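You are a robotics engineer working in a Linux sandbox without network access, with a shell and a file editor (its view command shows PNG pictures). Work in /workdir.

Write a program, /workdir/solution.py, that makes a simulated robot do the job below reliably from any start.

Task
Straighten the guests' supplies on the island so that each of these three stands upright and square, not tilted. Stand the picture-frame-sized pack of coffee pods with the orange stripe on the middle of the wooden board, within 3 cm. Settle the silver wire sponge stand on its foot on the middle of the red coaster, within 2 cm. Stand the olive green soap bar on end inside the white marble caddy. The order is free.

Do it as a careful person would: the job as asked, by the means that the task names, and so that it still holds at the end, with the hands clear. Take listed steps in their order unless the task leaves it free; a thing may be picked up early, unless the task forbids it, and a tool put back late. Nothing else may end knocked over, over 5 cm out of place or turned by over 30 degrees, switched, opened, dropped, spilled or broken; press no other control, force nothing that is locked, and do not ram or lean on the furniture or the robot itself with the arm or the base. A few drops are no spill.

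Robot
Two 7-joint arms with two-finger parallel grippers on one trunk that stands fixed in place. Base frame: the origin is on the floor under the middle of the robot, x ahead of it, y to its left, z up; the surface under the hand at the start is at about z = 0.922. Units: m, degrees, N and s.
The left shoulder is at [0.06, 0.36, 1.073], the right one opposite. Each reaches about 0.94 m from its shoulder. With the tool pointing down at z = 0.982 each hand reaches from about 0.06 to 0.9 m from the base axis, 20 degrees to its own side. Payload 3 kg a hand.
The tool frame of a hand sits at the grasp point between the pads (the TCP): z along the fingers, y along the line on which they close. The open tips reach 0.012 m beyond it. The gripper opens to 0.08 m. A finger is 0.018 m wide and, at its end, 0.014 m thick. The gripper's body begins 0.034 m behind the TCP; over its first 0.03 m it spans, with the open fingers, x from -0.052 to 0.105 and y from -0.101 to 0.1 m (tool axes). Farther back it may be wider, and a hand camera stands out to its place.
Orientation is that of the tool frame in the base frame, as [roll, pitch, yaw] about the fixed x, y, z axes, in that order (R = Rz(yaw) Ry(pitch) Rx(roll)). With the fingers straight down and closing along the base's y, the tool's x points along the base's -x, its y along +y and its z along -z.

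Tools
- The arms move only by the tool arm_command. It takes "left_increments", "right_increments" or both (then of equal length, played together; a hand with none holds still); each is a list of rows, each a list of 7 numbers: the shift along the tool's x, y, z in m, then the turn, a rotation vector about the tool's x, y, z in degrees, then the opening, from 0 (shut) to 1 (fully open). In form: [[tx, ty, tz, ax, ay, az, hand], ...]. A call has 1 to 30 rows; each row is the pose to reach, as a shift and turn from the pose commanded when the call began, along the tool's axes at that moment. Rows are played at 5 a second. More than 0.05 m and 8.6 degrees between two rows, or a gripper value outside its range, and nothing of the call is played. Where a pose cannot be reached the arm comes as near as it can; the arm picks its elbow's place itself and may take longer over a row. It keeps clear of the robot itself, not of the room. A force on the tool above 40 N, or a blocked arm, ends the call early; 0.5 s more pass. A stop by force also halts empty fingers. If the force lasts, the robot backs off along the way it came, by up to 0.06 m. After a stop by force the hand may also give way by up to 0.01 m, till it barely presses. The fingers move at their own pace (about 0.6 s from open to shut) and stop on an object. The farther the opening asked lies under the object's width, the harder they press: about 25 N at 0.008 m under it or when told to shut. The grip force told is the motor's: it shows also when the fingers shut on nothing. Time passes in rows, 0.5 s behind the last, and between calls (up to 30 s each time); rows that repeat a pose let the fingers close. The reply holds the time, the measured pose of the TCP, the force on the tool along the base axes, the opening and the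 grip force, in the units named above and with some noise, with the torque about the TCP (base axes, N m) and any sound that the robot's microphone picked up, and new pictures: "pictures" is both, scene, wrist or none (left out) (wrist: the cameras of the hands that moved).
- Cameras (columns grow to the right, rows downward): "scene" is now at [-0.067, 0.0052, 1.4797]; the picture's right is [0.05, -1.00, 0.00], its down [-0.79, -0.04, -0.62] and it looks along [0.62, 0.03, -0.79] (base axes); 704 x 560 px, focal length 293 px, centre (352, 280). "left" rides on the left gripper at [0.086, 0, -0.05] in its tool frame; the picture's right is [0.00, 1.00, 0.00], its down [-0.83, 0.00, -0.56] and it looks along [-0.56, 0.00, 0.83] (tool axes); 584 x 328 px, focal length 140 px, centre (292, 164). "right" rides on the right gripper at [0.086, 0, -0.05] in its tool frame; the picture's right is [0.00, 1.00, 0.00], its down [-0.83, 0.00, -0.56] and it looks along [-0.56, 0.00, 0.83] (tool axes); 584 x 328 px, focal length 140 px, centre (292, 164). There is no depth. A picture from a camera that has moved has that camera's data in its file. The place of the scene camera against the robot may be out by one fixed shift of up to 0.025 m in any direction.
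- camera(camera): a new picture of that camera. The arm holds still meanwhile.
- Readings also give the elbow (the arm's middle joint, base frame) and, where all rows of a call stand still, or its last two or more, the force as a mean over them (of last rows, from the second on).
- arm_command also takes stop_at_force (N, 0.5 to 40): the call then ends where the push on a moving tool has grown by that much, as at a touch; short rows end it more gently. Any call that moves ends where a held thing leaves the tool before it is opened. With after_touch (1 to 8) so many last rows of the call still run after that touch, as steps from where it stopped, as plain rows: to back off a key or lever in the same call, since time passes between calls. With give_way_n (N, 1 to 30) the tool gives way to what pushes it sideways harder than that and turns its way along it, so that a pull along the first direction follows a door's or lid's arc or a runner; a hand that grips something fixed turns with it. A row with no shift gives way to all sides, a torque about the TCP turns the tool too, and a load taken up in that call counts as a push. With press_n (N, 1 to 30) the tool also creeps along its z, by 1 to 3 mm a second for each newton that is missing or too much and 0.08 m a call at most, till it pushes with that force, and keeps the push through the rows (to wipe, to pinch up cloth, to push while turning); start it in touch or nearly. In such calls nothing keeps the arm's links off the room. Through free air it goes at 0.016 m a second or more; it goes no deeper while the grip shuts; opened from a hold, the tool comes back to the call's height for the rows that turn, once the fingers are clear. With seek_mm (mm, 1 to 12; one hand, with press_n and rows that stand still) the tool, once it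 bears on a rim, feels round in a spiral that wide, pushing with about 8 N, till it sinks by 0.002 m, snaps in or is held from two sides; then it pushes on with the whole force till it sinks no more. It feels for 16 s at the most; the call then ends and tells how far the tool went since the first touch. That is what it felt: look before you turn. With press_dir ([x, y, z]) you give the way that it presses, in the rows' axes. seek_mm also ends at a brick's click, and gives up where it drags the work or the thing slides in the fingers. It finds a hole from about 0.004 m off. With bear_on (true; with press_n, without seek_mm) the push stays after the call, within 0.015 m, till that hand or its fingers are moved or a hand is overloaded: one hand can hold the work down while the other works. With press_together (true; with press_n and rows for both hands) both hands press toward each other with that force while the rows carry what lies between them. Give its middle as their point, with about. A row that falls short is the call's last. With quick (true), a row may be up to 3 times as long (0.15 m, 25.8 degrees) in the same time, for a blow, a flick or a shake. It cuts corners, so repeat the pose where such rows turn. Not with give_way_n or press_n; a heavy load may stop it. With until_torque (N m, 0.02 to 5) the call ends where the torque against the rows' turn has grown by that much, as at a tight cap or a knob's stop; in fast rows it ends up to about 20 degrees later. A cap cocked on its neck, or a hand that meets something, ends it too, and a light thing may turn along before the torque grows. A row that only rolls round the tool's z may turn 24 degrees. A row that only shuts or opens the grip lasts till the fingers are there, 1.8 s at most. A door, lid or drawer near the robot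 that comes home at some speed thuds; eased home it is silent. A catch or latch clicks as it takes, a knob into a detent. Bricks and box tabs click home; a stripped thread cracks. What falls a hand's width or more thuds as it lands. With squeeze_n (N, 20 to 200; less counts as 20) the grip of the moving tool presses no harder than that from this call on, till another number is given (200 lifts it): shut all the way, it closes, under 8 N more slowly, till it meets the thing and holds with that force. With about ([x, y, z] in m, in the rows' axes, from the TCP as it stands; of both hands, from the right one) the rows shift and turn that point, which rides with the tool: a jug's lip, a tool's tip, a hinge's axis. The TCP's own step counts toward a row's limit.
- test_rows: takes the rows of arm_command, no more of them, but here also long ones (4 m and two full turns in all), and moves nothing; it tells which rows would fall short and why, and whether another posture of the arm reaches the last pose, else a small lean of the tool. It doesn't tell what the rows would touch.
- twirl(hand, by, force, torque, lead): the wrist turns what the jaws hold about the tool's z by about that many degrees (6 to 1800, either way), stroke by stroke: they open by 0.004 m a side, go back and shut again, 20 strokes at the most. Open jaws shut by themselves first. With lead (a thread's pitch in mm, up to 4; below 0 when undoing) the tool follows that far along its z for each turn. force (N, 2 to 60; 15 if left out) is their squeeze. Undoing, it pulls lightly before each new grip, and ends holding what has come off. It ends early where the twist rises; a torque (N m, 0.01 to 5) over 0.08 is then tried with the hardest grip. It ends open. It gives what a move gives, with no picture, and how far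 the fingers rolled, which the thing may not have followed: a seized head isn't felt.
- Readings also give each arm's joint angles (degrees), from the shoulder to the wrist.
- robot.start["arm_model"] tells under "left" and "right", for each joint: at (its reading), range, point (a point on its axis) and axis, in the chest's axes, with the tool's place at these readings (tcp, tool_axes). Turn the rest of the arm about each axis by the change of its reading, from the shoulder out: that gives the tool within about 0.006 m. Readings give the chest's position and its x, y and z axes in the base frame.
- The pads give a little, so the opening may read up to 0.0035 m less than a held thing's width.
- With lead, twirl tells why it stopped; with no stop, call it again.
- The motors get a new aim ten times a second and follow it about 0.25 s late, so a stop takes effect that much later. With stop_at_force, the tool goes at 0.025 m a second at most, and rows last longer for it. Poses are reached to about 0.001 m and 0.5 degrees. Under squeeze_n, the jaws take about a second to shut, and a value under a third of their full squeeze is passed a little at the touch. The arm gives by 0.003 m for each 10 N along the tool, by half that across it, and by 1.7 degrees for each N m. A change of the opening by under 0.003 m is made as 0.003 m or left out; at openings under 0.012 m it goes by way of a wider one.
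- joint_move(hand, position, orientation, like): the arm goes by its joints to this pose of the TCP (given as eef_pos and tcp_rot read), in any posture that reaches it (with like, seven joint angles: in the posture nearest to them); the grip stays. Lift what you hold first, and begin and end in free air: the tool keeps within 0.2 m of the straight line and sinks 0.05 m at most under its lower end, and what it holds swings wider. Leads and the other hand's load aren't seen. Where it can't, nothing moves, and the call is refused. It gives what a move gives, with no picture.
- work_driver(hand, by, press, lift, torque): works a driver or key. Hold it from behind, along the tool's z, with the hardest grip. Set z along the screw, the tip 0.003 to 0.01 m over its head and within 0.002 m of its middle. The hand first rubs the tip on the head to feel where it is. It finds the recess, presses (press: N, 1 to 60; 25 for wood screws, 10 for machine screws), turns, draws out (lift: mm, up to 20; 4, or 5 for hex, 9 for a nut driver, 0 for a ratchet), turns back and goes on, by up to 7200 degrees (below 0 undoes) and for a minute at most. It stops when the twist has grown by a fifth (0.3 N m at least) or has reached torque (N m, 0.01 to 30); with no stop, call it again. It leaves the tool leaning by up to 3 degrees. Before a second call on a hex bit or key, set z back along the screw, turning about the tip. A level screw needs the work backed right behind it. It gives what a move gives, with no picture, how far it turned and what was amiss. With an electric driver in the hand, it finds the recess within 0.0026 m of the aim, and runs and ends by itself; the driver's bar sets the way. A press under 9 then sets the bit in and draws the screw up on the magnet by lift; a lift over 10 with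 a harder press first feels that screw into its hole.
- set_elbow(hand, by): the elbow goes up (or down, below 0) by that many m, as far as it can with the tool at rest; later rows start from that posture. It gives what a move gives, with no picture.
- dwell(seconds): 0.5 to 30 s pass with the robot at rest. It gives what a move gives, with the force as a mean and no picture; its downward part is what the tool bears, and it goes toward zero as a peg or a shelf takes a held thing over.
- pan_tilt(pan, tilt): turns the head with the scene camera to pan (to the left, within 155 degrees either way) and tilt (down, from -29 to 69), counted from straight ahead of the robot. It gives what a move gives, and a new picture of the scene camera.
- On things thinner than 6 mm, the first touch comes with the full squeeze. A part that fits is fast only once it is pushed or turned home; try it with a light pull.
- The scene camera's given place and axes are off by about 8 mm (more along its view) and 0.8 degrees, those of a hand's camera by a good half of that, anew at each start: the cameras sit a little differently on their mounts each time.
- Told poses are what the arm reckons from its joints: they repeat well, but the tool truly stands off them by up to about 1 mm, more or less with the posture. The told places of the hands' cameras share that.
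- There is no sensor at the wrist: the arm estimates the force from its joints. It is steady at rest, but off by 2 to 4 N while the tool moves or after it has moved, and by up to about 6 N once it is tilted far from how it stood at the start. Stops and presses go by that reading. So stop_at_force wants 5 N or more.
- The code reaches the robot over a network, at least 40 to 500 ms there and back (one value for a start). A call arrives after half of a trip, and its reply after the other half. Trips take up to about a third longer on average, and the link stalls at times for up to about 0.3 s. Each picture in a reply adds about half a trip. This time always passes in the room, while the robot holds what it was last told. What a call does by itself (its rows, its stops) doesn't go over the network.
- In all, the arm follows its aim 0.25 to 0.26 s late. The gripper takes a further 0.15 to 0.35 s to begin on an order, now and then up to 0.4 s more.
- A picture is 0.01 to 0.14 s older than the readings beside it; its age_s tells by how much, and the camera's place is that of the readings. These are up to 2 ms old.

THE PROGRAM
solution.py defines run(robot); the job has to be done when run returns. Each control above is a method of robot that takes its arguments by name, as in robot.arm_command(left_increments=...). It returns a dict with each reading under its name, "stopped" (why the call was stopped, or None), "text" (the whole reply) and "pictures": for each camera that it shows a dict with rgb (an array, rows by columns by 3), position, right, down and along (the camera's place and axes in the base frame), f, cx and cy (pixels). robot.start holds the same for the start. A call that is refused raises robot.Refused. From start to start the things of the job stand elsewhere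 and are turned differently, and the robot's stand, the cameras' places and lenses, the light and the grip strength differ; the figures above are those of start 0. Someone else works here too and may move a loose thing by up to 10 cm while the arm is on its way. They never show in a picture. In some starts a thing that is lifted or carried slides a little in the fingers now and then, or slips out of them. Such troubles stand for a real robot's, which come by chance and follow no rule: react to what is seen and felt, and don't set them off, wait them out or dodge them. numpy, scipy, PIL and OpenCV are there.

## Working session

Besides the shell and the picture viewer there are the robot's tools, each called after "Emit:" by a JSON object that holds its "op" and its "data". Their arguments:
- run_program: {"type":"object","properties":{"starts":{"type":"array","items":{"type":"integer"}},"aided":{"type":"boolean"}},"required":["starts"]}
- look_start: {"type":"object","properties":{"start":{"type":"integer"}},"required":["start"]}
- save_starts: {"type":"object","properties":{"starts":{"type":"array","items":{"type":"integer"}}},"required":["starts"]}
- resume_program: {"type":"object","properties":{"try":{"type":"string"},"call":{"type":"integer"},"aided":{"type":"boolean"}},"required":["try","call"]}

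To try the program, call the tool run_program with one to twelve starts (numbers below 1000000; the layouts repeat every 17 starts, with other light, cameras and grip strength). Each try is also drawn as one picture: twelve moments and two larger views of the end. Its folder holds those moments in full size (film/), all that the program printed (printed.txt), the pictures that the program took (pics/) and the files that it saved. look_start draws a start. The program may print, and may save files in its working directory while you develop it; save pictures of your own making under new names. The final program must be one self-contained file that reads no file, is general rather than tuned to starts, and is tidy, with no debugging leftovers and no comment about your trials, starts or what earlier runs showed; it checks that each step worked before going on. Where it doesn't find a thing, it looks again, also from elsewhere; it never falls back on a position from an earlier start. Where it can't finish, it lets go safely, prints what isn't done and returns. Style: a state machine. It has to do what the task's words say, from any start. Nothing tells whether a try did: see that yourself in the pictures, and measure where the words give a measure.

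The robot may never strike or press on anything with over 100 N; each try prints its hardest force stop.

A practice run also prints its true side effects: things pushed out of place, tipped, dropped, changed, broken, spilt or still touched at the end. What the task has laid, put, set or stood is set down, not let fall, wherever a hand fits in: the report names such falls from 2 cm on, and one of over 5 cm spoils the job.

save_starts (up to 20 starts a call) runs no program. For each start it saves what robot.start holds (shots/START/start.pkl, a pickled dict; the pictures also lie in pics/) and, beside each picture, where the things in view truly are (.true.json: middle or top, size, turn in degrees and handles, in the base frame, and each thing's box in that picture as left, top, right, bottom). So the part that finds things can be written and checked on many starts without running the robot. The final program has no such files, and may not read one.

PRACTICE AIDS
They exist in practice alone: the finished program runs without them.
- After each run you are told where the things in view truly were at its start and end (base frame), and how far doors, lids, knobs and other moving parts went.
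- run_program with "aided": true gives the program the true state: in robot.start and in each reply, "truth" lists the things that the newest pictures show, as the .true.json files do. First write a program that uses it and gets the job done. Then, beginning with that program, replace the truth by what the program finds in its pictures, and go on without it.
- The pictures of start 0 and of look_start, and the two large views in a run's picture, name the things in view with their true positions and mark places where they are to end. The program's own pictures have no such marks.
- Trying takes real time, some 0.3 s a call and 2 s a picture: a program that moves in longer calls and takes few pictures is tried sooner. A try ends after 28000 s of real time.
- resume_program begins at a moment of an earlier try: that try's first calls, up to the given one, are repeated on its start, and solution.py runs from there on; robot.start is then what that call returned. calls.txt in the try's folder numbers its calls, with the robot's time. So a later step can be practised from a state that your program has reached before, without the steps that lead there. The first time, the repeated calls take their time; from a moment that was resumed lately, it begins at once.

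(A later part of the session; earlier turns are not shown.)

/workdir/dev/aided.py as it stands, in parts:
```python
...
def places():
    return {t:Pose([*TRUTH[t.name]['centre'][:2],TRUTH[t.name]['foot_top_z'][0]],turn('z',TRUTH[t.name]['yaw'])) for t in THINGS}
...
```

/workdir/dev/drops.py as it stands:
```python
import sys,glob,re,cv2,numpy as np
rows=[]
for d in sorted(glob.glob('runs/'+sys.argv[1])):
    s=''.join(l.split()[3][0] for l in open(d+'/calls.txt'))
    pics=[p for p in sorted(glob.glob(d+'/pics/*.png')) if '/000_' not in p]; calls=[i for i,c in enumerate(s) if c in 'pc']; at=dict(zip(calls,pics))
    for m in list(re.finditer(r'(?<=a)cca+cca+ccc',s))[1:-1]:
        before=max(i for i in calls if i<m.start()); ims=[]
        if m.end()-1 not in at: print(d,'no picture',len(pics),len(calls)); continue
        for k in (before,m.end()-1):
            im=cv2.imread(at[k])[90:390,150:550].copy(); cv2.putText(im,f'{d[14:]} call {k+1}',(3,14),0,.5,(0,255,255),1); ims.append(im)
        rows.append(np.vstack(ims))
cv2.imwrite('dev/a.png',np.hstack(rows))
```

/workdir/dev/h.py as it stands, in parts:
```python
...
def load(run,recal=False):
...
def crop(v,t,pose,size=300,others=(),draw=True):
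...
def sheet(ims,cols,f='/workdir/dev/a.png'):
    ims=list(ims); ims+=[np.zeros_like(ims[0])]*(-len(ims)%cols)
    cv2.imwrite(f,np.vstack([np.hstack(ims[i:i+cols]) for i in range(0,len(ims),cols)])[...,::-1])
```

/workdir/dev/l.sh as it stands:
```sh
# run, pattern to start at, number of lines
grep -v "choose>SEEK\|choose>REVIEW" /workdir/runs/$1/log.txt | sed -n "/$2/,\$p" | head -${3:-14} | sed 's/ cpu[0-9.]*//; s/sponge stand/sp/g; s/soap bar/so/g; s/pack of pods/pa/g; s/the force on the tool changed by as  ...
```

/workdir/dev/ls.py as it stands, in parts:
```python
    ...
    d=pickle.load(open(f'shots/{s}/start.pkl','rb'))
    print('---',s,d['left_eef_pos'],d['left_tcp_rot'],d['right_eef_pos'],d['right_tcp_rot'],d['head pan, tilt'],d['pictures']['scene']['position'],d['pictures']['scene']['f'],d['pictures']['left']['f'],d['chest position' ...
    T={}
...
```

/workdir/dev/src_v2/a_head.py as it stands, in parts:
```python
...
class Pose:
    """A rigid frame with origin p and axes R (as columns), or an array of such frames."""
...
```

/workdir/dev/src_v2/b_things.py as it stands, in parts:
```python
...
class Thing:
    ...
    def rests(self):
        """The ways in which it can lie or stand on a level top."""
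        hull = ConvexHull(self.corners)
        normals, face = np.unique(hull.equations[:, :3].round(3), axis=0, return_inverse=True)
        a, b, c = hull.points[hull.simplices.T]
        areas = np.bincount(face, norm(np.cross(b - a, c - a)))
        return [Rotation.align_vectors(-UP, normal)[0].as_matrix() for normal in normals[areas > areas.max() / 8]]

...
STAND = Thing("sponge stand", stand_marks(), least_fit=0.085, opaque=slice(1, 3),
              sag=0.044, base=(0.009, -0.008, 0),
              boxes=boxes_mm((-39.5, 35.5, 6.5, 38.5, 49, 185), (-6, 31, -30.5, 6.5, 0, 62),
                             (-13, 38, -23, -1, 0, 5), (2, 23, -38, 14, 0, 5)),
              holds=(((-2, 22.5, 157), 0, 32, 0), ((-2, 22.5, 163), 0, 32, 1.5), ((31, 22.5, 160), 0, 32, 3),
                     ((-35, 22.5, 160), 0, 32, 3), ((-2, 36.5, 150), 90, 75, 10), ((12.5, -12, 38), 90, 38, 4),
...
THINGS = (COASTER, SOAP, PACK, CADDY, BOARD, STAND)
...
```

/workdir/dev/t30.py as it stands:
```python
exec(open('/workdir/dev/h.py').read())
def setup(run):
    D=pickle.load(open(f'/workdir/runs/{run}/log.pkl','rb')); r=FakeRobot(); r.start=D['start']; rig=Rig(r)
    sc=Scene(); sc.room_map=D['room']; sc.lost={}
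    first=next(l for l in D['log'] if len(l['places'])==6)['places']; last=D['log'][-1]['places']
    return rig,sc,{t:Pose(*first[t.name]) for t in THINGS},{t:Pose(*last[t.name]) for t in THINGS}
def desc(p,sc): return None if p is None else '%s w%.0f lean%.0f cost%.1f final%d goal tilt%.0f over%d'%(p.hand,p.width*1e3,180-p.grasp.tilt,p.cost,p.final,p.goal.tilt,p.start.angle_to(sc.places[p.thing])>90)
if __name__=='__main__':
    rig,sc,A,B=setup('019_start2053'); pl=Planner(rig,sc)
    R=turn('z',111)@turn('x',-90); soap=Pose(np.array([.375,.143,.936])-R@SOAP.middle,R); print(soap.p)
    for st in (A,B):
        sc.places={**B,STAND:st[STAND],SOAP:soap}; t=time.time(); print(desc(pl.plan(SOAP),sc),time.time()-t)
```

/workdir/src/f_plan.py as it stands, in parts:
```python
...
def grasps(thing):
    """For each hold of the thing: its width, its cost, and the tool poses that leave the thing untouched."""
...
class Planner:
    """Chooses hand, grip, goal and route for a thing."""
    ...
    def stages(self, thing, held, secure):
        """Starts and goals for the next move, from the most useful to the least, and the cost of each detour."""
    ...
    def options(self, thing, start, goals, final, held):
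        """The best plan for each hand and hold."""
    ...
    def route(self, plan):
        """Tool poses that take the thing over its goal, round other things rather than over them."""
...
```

View /workdir/runs/021_start88/film.png

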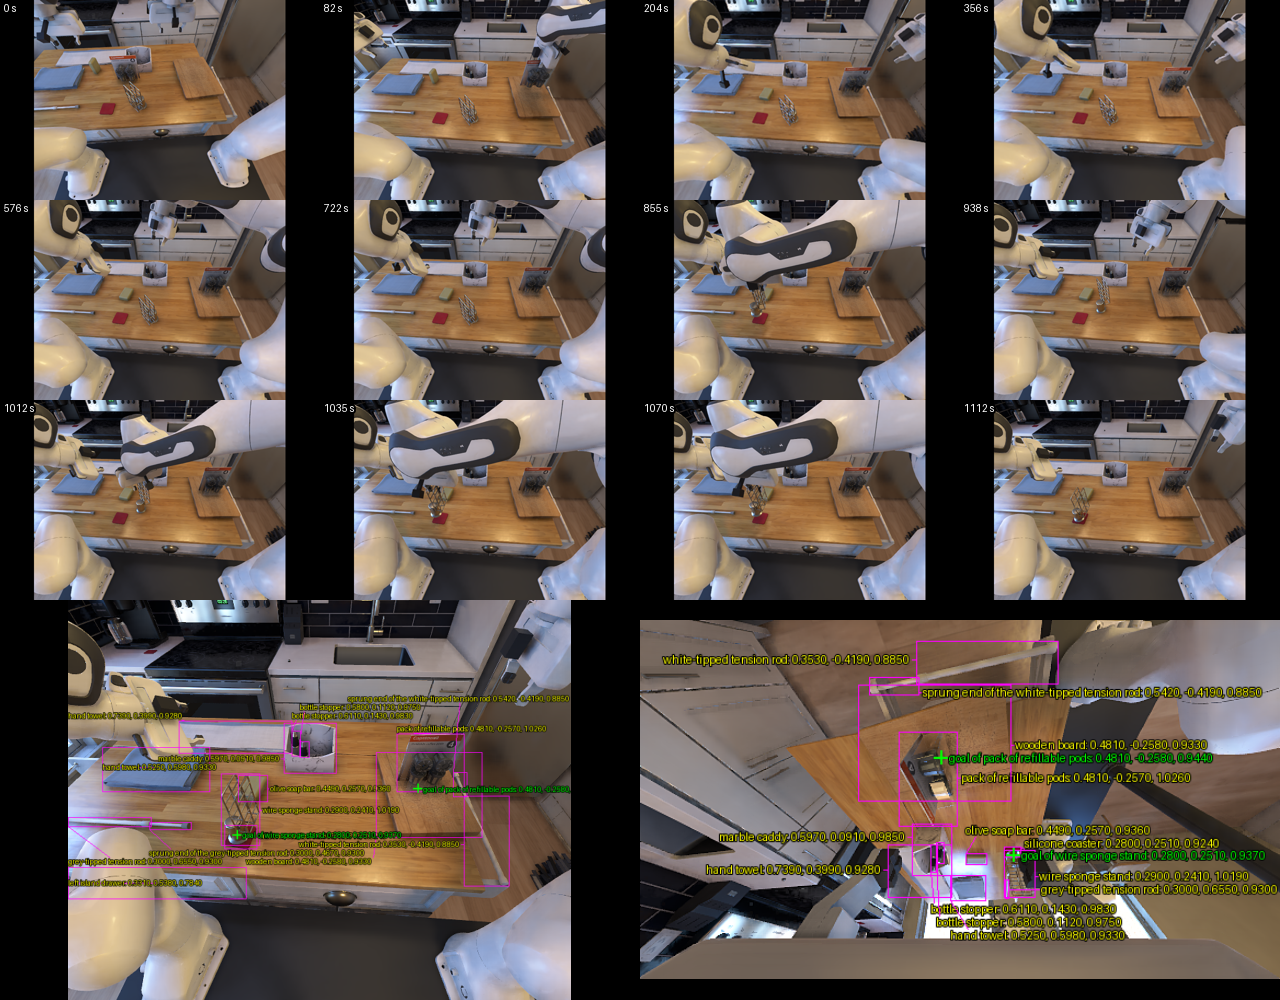

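```bash
cd /workdir && grep -v "play:  \['left hand out\|choose>SEEK" runs/021_start88/log.txt | sed -n '/sponge stand right\|sponge stand left/,$p' | grep -v "recover>CHOOSE\|seek>CHOOSE" | sed 's/ cpu[0-9.]*//; s/ true.*t[0-9]* //' | cut -c1-190 | head -40; echo; sh dev/l.sh 021_start91 "DROP" 70 190 | grep -v "recover>CHOOSE\|approach>GRASP"
```

```text
  721 choose>APPROACH v139 sponge stand left w32 lean10 cost3.9 final1 spon(271 259 1020 y-5 t0) 
  734 approach>RECOVER v139  
  754 choose>APPROACH v146 sponge stand left w32 lean10 cost4.4 final1 spon(290 259 1020 y-95 t0) 
  772 approach>RECOVER v146  
  792 choose>APPROACH v153 sponge stand right w32 lean0 cost4.4 final1 spon(289 241 1020 y175 t0) 
  820 approach>GRASP v159  
  831 grasp>CARRY v162 spon(269 75 1014 y40 t0) gap31.9 d0
   play: stopped in row 20 (left hand): the force on the tool passed its limit at 49 N (the reading []
  840 carry>AIM v162 spon(317 189 1067 y173 t3) gap31.9 d0
  844 aim>CARRY v165 spon(317 190 1067 y173 t3)w32 lean0 cost7.4 final1 spon(290 259 1020 y-95 t0) gap31.9 d0
   play: stopped in row 18 (left hand): the force on the tool passed its limit at 49 N (the reading ['right hand out of reach, approached as far as the arm can: row 18 (row 18: the arm would
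  848 carry>AIM v165 spon(314 229 1066 y-121 t4) gap31.9 d0
  851 aim>CARRY v168 spon(314 230 1066 y-121 t4)w32 lean0 cost7.7 final1 spon(289 241 1020 y175 t0) gap31.9 d0
   play: stopped in row 14 (right hand): the force on the tool passed its limit at 50 N (the readin []
  855 carry>AIM v168 spon(287 239 1070 y-167 t5) gap31.9 d0
  858 aim>CARRY v171 spon(287 238 1069 y-167 t5)w32 lean0 cost11.4 final1 spon(290 259 1020 y-95 t0) gap31.9 d0
   play: stopped in row 13 (right hand): the force on the tool passed its limit at 50 N (the readin []
  862 carry>AIM v171 spon(302 249 1073 y-120 t6) gap31.9 d0
  865 aim>CARRY v174 spon(304 248 1073 y-120 t6)w32 lean0 cost12.0 final1 spon(289 241 1020 y175 t0) gap31.9 d0
   play:  []
  869 carry>AIM v174 spon(279 243 1068 y179 t2) gap31.9 d0
  873 aim>CARRY v177 spon(279 243 1068 y179 t2)w32 lean0 cost15.4 final1 spon(290 259 1020 y-95 t0) gap31.9 d0
   play: stopped in row 19 (right hand): the force on the tool passed its limit at 49 N (the readin []
  877 carry>AIM v177 spon(312 247 1067 y-118 t4) gap31.9 d0
  882 aim>CARRY v180 spon(312 247 1067 y-118 t4)w32 lean0 cost37.2 final0 spon(362 147 1014 y-148 t0) gap31.9 d0
  884 carry>AIM v180 spon(362 146 1059 y-147 t1) gap31.9 d0
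  888 aim>SET_DOWN v183 spon(362 146 1059 y-147 t1)w32 lean0 cost34.0 final0 spon(362 146 1014 y-147 t0) gap31.9 d0
   play: stopped in row 13 (right hand): the force on the tool changed by as much as was asked; the []
  894 set_down>RELEASE v183  gap31.9 d0
  900 release>CHOOSE v186 spon(362 146 1014 y-147 t0) 
  900 choose>APPROACH v186 sponge stand left w32 lean0 cost3.3 final1 spon(289 241 1020 y175 t0) 
  913 approach>RECOVER v186  
  937 choose>APPROACH v193 sponge stand left w32 lean0 cost3.5 final1 spon(289 241 1020 y175 t0) 
  955 approach>RECOVER v193  
  979 choose>APPROACH v200 sponge stand right w32 lean0 cost5.3 final1 spon(290 259 1020 y-95 t0) 
 1004 approach>GRASP v206  
 1015 grasp>CARRY v209 spon(361 145 1014 y-148 t0) gap31.9 d0
 1020 carry>AIM v209 spon(291 259 1068 y-95 t1) gap31.9 d0
 1023 aim>SET_DOWN v212 spon(291 260 1068 y-95 t1)w32 lean0 cost5.1 final1 spon(290 259 1020 y-95 t0) gap31.9 d0
   play: stopped in row 5 (right hand): the force on the tool changed by as much as was asked (hand []

DROP (0.4, 'y', -50)
  189 seek>CHOOSE v41 soap(450 123 953 y-62 t90) true[.45, .122, .953] y30.0 t90  
  189 choose>APPROACH v41 so right w28 lean60 cost20.2 final1 soap(597 64 975 y-0 t0) 
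  237 grasp>CARRY v50 soap(450 123 953 y-62 t90) true[.45, .122, .953] y30.0 t90  gap28.1 d0
  246 carry>AIM v50 soap(597 64 1045 y-0 t0) true[.45, .122, .953] y30.0 t90  gap28.1 d0
  246 aim>ABANDON v53 soap(593 64 1043 y-0 t8) true[.596, .065, 1.045] y180.0 t0 so right w28 lean68 cost20.2 final1 soap(597 64 975 y-0 t0) gap28.1 d0
   play:  16 (right hand): touch
  260 abandon>RECOVER v53 soap(593 64 1043 y-0 t8) true[.596, .065, 1.045] y180.0 t0  gap28.1 d0
  284 seek>CHOOSE v60 soap(598 64 975 y-179 t0) true[.596, .064, .975] y180.0 t0  
  284 choose>APPROACH v60 sp right w32 lean0 cost3.3 final1 spon(324 70 1020 y-167 t0) 
  312 approach>CHOOSE v66 LOST so  
  331 seek>CHOOSE v73 soap(597 65 975 y1 t0) true[.596, .064, .975] y180.0 t0  
  331 choose>APPROACH v73 sp right w32 lean0 cost3.3 final1 spon(324 70 1020 y-167 t0) 
  354 approach>CHOOSE v76 LOST so  
  371 seek>CHOOSE v83 soap(596 63 975 y6 t0) true[.596, .064, .975] y180.0 t0  
  371 choose>APPROACH v83 sp right w32 lean0 cost3.3 final1 spon(324 70 1020 y-167 t0) 
  414 grasp>CARRY v92 spon(248 -151 1014 y-175 t0) true[.247, -.15, 1.014] y-175.0 t0  gap32.0 d0
  420 carry>AIM v92 spon(324 70 1067 y-168 t0) true[.247, -.15, 1.014] y-175.0 t0  gap32.0 d0
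  425 aim>SET_DOWN v95 spon(324 70 1067 y-168 t0) true[.322, .07, 1.067] y-167.0 t0 sp right w32 lean0 cost2.9 final1 spon(324 70 1020 y-167 t0) gap32.0 d0
   play:  13 (right hand): touch
  432 set_down>RELEASE v95  gap32.0 d0
  438 release>CHOOSE v98 spon(324 70 1020 y-167 t0) true[.324, .07, 1.019] y-167.0 t0  
  438 choose>APPROACH v98 so left w28 lean0 cost14.7 final1 soap(597 64 975 y-0 t0) 
  478 grasp>RECOVER v107 soap(613 69 975 y26 t0) true[.596, .064, .975] y180.0 t0  
  503 seek>CHOOSE v114 soap(597 64 975 y3 t0) true[.596, .064, .975] y180.0 t0  
  503 choose>APPROACH v114 so left w28 lean0 cost15.2 final1 soap(597 64 975 y-0 t0) 
  541 grasp>RECOVER v123 soap(616 62 975 y156 t0) true[.596, .064, .975] y180.0 t0  
  566 seek>CHOOSE v130 soap(598 65 975 y2 t0) true[.596, .064, .975] y180.0 t0  
  566 choose>APPROACH v130 so left w28 lean0 cost15.5 final1 soap(597 64 975 y-0 t0) 
  600 grasp>RECOVER v139 soap(611 67 975 y24 t0) true[.596, .064, .975] y180.0 t0  
  625 seek>CHOOSE v146 soap(597 65 975 y2 t0) true[.596, .064, .975] y180.0 t0  
  625 choose>APPROACH v146 so left w28 lean0 cost15.5 final1 soap(597 64 975 y-0 t0) 
  662 grasp>RECOVER v155 soap(612 67 975 y23 t0) true[.596, .064, .975] y180.0 t0  
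  686 seek>CHOOSE v162 soap(597 66 975 y180 t0) true[.596, .064, .975] y180.0 t0  
  686 choose>APPROACH v162 so left w28 lean0 cost15.7 final1 soap(597 64 975 y180 t0) 
  720 grasp>CARRY v171 soap(597 66 975 y179 t0) true[.596, .064, .975] y180.0 t0  gap28.1 d0
  722 carry>AIM v171 soap(597 65 998 y180 t0) true[.596, .064, .975] y180.0 t0  gap28.1 d0
  726 aim>SET_DOWN v174 soap(601 65 996 y180 t9) true[.597, .064, .998] y180.0 t0 so left w28 lean9 cost11.7 final1 soap(597 64 975 y180 t0) gap28.1 d0
   play:  11 (left hand): touch
  732 set_down>RELEASE v174  gap28.1 d0
  736 release>CHOOSE v177 soap(588 65 975 y-180 t0) true[.587, .064, .975] y-180.0 t0  
  761 review>CHOOSE v184 coas(313 74 924 y102 t0) true[.312, .076, .924] y103.0 t0 soap(587 64 975 y-179 t0) true[.587, .064, .975] y-180.0 t0 pack(485 -187 1026 y-84 t0) true[.485, -.187, 1
  761 choose>FINISH v184  
  761 finish>DONE v184  
```

```bash
cd /workdir && sh dev/l.sh 021_start96 "sponge stand" 44 215 | grep -v "recover>CHOOSE\|approach>GRASP"
```

```text
  354 choose>APPROACH v74 sp left w32 lean0 cost4.2 final1 spon(297 302 1020 y-153 t0) 
  394 grasp>CARRY v83 spon(221 -113 1014 y71 t0) true[.223, -.114, 1.014] y70.0 t0  gap32.1 d0
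   play:  5 (left hand): the held thing left the tool
  403 carry>RECOVER v83 spon(317 66 1059 y111 t0) true[.223, -.114, 1.014] y70.0 t0  gap0.0 d0
  422 seek>CHOOSE v90 spon(358 -62 949 y11 t97) true[.361, -.062, .949] y11.0 t97  
  422 choose>APPROACH v90 sp right w75 lean125 cost55.7 final0 spon(308 38 949 y0 t97) 
  474 grasp>CARRY v99 spon(357 -62 949 y12 t98) true[.361, -.062, .949] y11.0 t97  gap75.3 d0
   play:  8 (right hand): the held thing left the tool
  478 carry>RECOVER v99 spon(341 -28 997 y7 t97) true[.361, -.062, .949] y11.0 t97  gap0.0 d0
  498 seek>CHOOSE v106 spon(355 -80 949 y11 t97) true[.358, -.081, .949] y11.0 t97  
  498 choose>APPROACH v106 sp right w75 lean125 cost63.4 final0 spon(355 70 949 y0 t97) 
  549 grasp>CARRY v115 spon(355 -80 950 y40 t96) true[.358, -.081, .949] y11.0 t97  gap74.1 d0
   play:  7 (right hand): the held thing left the tool
  553 carry>AIM v115 spon(354 -63 1007 y35 t97) true[.358, -.081, .949] y11.0 t97  gap11.1 d0
  553 aim>ABANDON v118 spon(354 -63 1007 y35 t97) true[.351, -.067, .987] y-33.0 t75 sp right w75 lean125 cost63.4 final0 spon(355 70 949 y0 t97) gap11.1 d0
   play:  4 (right hand): touch
  557 abandon>RECOVER v118 spon(354 -63 1007 y35 t97) true[.351, -.067, .987] y-33.0 t75  gap10.5 d0
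  578 seek>CHOOSE v125 spon(297 -84 946 y29 t97) true[.299, -.085, .943] y-5.0 t97  
  578 choose>APPROACH v125 sp left w75 lean60 cost22.8 final1 spon(288 318 1020 y-63 t0) 
  620 grasp>RECOVER v134 spon(278 -84 938 y22 t93) true[.298, -.085, .943] y-5.0 t97  
  628 recover>AIM v134 spon(270 -121 1121 y22 t93) true[.298, -.085, .943] y-5.0 t97  gap65.7 d0
  634 aim>CARRY v137 spon(283 -136 1112 y41 t73) true[.283, -.138, 1.113] y19.0 t75 sp left w75 lean42 cost42.0 final0 spon(283 14 1014 y-19 t0) gap65.7 d0
   play:  18 (left hand): the held thing left the tool
  647 carry>RECOVER v137 spon(354 -9 1060 y177 t42) true[.283, -.138, 1.113] y19.0 t75  gap0.0 d0
  666 seek>CHOOSE v144 LOST sp  
  694 seek>CHOOSE v151 LOST sp  
  737 seek>CHOOSE v158 LOST sp  
  784 review>CHOOSE v165 coas(285 305 924 y28 t0) true[.286, .304, .924] y117.0 t0 soap(594 64 975 y-180 t0) true[.596, .064, .975] y0.0 t0 pack(477 -179 1026 y-81 t0) true[.479, -.178, 1.026] y-81.0 t0 cadd(595 92 
  784 choose>FINISH v165 LOST sp  
  784 finish>DONE v165 LOST sp  
```

```bash
cd /workdir && grep -n "v10[0-9] \|v11[0-9] " runs/021_start96/log.txt | cut -c1-200; cat > dev/t32.py <<'E'
exec(open('/workdir/dev/h.py').read())
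V,rig=load('021_start96'); D=pickle.load(open('/workdir/runs/021_start96/log.pkl','rb'))['log']
P=lambda k:{t:Pose(*D[k]['places'][t.name]) for t in THINGS if t.name in D[k]['places']}
ims=[crop(v,STAND,P(112)[STAND],240,[P(106)[STAND]]) for v in V[106:112]]
ims+=[crop(v,STAND,P(125)[STAND],240,draw=False) for v in V[118:124]]
ims+=[crop(v,STAND,P(125)[STAND],240) for v in V[118:124]]
sheet(ims,6)
print([ (r[2].round(2)) for r in STAND.rests()])
E
python dev/t32.py
```

```text
50:  498 seek>CHOOSE v106 cpu15.0 spon(355 -80 949 y11 t97) true[0.358, -0.081, 0.949] y11.0 t97  
51:  498 choose>APPROACH v106 cpu4.1 sponge stand right w75 lean125 cost63.4 final0 spon(355 70 949 y0 t97) 
52:  532 approach>GRASP v112 cpu4.8  
53:  549 grasp>CARRY v115 cpu4.3 spon(355 -80 950 y40 t96) true[0.358, -0.081, 0.949] y11.0 t97  gap74.1 d0
55:  553 carry>AIM v115 cpu0.0 spon(354 -63 1007 y35 t97) true[0.358, -0.081, 0.949] y11.0 t97  gap11.1 d0
56:  553 aim>ABANDON v118 cpu1.2 spon(354 -63 1007 y35 t97) true[0.351, -0.067, 0.987] y-33.0 t75 sponge stand right w75 lean125 cost63.4 final0 spon(355 70 949 y0 t97) gap11.1 d0
58:  557 abandon>RECOVER v118 cpu0.0 spon(354 -63 1007 y35 t97) true[0.351, -0.067, 0.987] y-33.0 t75  gap10.5 d0
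59:  566 recover>CHOOSE v118 cpu0.0 LOST sponge stand  
60:  566 choose>SEEK v118 cpu0.0 LOST sponge stand sponge stand right w75 lean125 cost63.4 final0 spon(355 70 949 y0 t97) 
[array([1., 0., 0.]), array([0.88, 0.  , 0.48]), array([ 0.74,  0.67, -0.  ]), array([ 0.74,  0.67, -0.  ]), array([ 0.  ,  0.99, -0.13]), array([ 0.  ,  0.96, -0.29]), array([0., 0., 1.]), array([-0.,  0., -1.]), array([-0.  , -0.89,  0.45]), array([-0., -1.,  0.]), array([-0.94,  0.34, -0.07]), array([-1.  , -0.06,  0.  ]), array([-1.  ,  0.  , -0.01])]
```

View /workdir/dev/a.png

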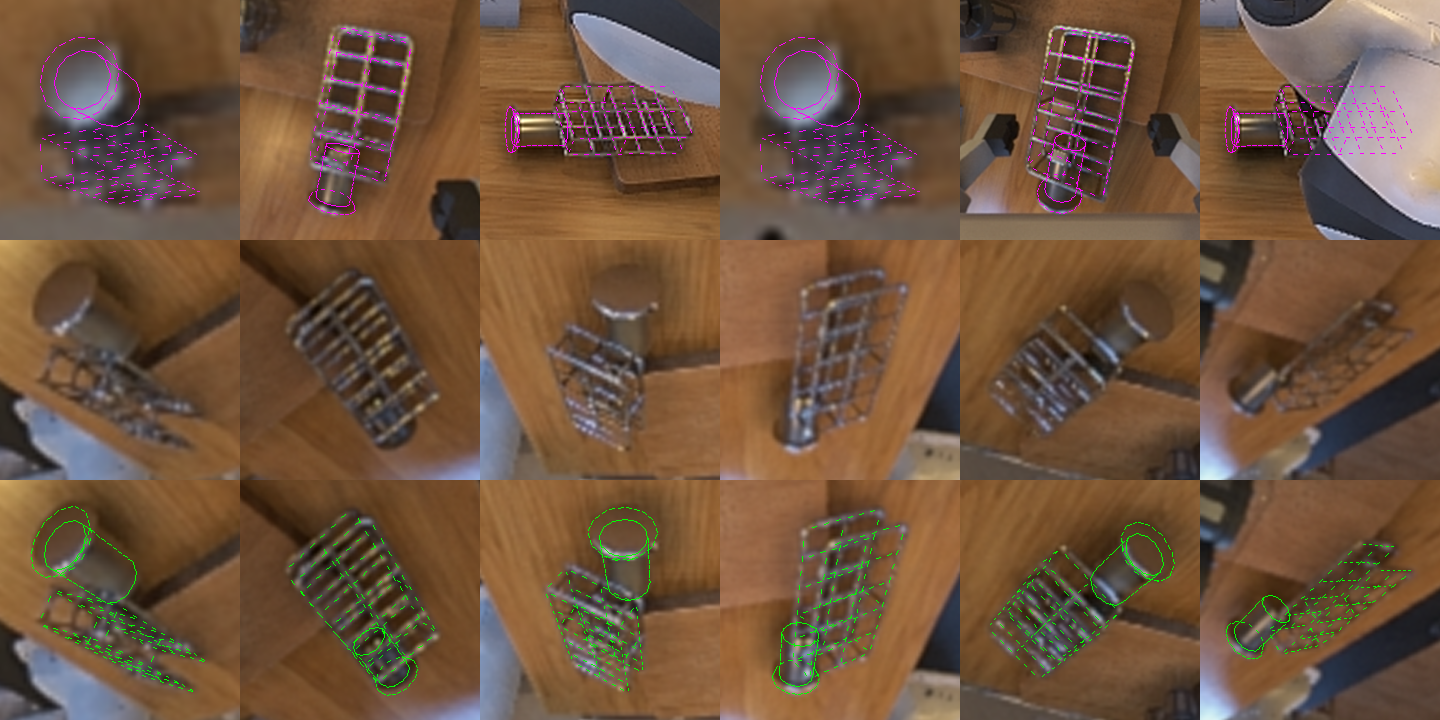

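```bash
cd /workdir && cat > dev/t33.py <<'E'
exec(open('/workdir/dev/t30.py').read().split("if __name__")[0])
rig,sc,A,B=setup('021_start96'); pl=Planner(rig,sc); D=pickle.load(open('/workdir/runs/021_start96/log.pkl','rb'))['log']
for w,e,p in grasps(STAND): print(w,e,p.p[0],sorted(set(np.round(180-p.tilt).astype(int).tolist())),len(p))
for k in (90,125):
    sc.places={t:Pose(*D[k]['places'][t.name]) for t in THINGS}; print(sc.places[STAND].p,sc.places[STAND].R.round(2).tolist())
    for start,goals,detour in pl.stages(STAND,None,True):
        print(detour,len(goals),[(desc(p,sc)[:-22],p.roll,pl.route(p) is not None) for p in sorted(pl.options(STAND,start,goals,not detour,None),key=lambda p:p.cost)])
E
python dev/t33.py
```

```text
Traceback (most recent call last):
  File "/workdir/dev/t33.py", line 2, in <module>
    rig,sc,A,B=setup('021_start96'); pl=Planner(rig,sc); D=pickle.load(open('/workdir/runs/021_start96/log.pkl','rb'))['log']
               ~~~~~^^^^^^^^^^^^^^^
  File "<string>", line 6, in setup
KeyError: 'sponge stand'
```

```bash
cd /workdir && sed -i "s/last=D\['log'\]\[-1\]\['places'\]/last={**first,**D['log'][-1]['places']}/" dev/t30.py && python dev/t33.py
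```

```text
0.032 0 [-0.002   0.0225  0.157 ] [0, 10] 6
0.032 1.5 [-0.002   0.0225  0.163 ] [0, 10, 20] 10
0.032 3 [0.031  0.0225 0.16  ] [0, 10, 20, 30, 40, 50, 60, 90, 125] 19
0.032 3 [-0.035   0.0225  0.16  ] [0, 10, 20, 30, 40, 50, 60, 90, 125] 19
0.075 10 [-0.002   0.0365  0.15  ] [20, 30, 40, 50, 60, 90, 125] 14
0.038 4 [ 0.0125 -0.012   0.038 ] [40, 50, 60, 90] 6
0.038 5 [ 0.0125 -0.012   0.03  ] [90] 2
0.038 5 [ 0.0125 -0.012   0.03  ] [90] 2
0.038 5 [ 0.0125 -0.012   0.03  ] [90] 2
0.038 5 [ 0.0125 -0.012   0.03  ] [90] 2
0.038 5 [ 0.0125 -0.012   0.03  ] [90] 2
0.038 5 [ 0.0125 -0.012   0.03  ] [90] 2
[0.34003647 0.02805843 0.96032753] [[0.98, 0.03, 0.2], [0.2, -0.13, -0.97], [0.0, 0.99, -0.13]]
0 4 []
30 96 []
40 72 [('right w75 lean125 cost12.8 fi', np.float64(0.0), True), ('left w75 lean125 cost19.9 fi', np.float64(20.0), False)]
[0.29970836 0.007761   0.95805385] [[0.86, -0.5, -0.02], [-0.08, -0.1, -0.99], [0.5, 0.86, -0.13]]
0 4 [('left w75 lean60 cost19.9 f', np.float64(-20.0), True)]
30 96 [('left w75 lean60 cost19.9 f', np.float64(-20.0), True)]
40 61 [('left w75 lean90 cost14.2 fi', np.float64(0.0), True)]
```

```bash
cd /workdir && python - <<'E'
import glob,re
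for f in sorted(glob.glob('runs/*/log.txt')):
    L=open(f).read().split('\n'); out=[]
    for i,l in enumerate(L):
        if 'left the tool' in l and 'carry>' in L[i+1]:
            m=re.search(r'carry>(\w+).*? (\w+)\((-?\d+) (-?\d+) (\d+) y-?\d+ t(\d+)',L[i+1]); k=m[2]
            n=next((re.search(k+r'\((-?\d+) (-?\d+) (\d+) y-?\d+ t(\d+)',x) for x in L[i+2:i+14] if k+'(' in x and ('seek>' in x or 'aim>' in x)),None)
            h=int(m[5])-{'spon':1014,'soap':968,'pack':1004}[k]
            if int(m[6])<10: out.append(f"{k} h{h} {m[1][:3]} t{n[4] if n else '?'}")
    if out: print(f[5:-8],out)
E
python dev/drops.py '01[67]_start20[45][34567]'; python -c "
import cv2,numpy as np
a=cv2.imread('/workdir/dev/a.png'); n=a.shape[1]//400; print(n); a=a[300:]; a=np.hstack([a,np.zeros((300,400*(-n%4),3),np.uint8)]); cv2.imwrite('/workdir/dev/a.png',np.vstack([a[:,i:i+1600] for i in range(0,a.shape[1],1600)]))"
```

```text
006_start17 ['soap h31 REC t0']
006_start21 ['soap h95 REC t0', 'pack h47 REC t0', 'soap h60 REC t0']
007_start35 ['soap h30 REC t0', 'soap h90 REC t20']
007_start36 ['soap h91 REC t20']
007_start39 ['soap h30 REC t90']
008_start51 ['soap h30 REC t0', 'soap h30 REC t0', 'soap h30 REC t0', 'soap h30 REC t0']
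008_start54 ['pack h48 REC t0', 'soap h30 REC t0', 'soap h30 REC t0']
009_start55 ['soap h30 REC t0', 'soap h30 REC t0']
009_start59 ['soap h30 REC t0', 'soap h30 REC t0', 'soap h34 REC t0', 'soap h79 REC t14']
009_start67 ['soap h30 REC t0']
010_start69 ['soap h30 REC t0', 'soap h30 REC t0', 'soap h88 REC t0', 'soap h71 REC t0']
010_start70 ['soap h30 REC t0', 'soap h30 REC t0', 'spon h53 REC t0']
010_start73 ['soap h30 REC t0']
010_start74 ['soap h30 REC t0', 'soap h29 REC t0']
010_start76 ['soap h30 REC t0', 'soap h29 REC t0', 'soap h64 REC t0']
014_start1002 ['soap h30 REC t90']
014_start1007 ['soap h30 REC t0', 'spon h45 REC t63']
014_start1012 ['soap h30 REC t0', 'soap h30 REC t0']
019_start2053 ['soap h30 REC t0', 'spon h44 REC t0']
021_start96 ['spon h45 REC t97']
021_start98 ['soap h30 REC t0']
11
```

View /workdir/dev/a.png

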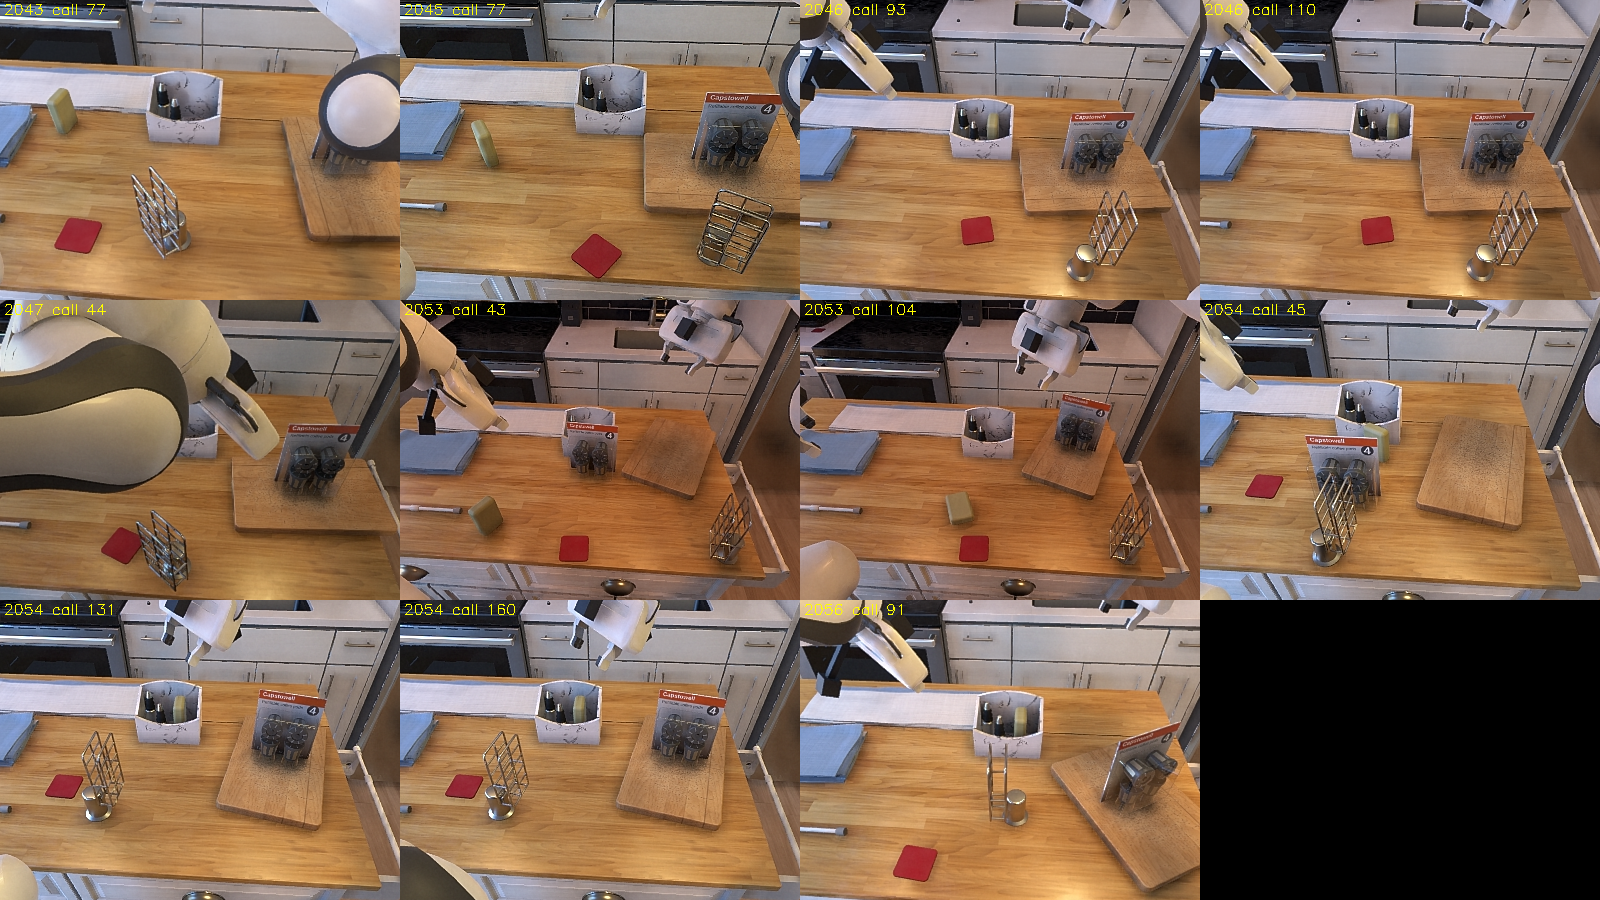

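```bash
cd /workdir && cat > dev/t34.py <<'E'
exec(open('/workdir/dev/h.py').read())
V,rig=load('021_start96')
ims=[]
for k in (131,133,134,136,137,138,143,150):
    v=V[k]; im=(v.rgb[100:400,150:550] if v.camera=='scene' else v.rgb[:300,92:492]).copy(); cv2.putText(im,f'{k} {v.camera} {v.tag}',(3,14),0,.5,(255,255,0),1); ims.append(im)
sheet(ims,4)
for k in (131,134,137): print(V[k].reading['left_joint angles'],V[k].reading['left_tcp_rot'])
E
python dev/t34.py
```

```text
[32.6, 36.2, 49.9, 95.1, -36.6, 98.8, -166.3] [-164.1, 32.8, -73.8]
[44.1, 35.9, 49.3, 65.0, -36.3, 124.1, -173.8] [-164.2, 32.3, -73.7]
[5.8, -11.9, 3.6, 112.8, 29.9, 93.7, -117.0] [-179.9, 32.5, 55.7]
```

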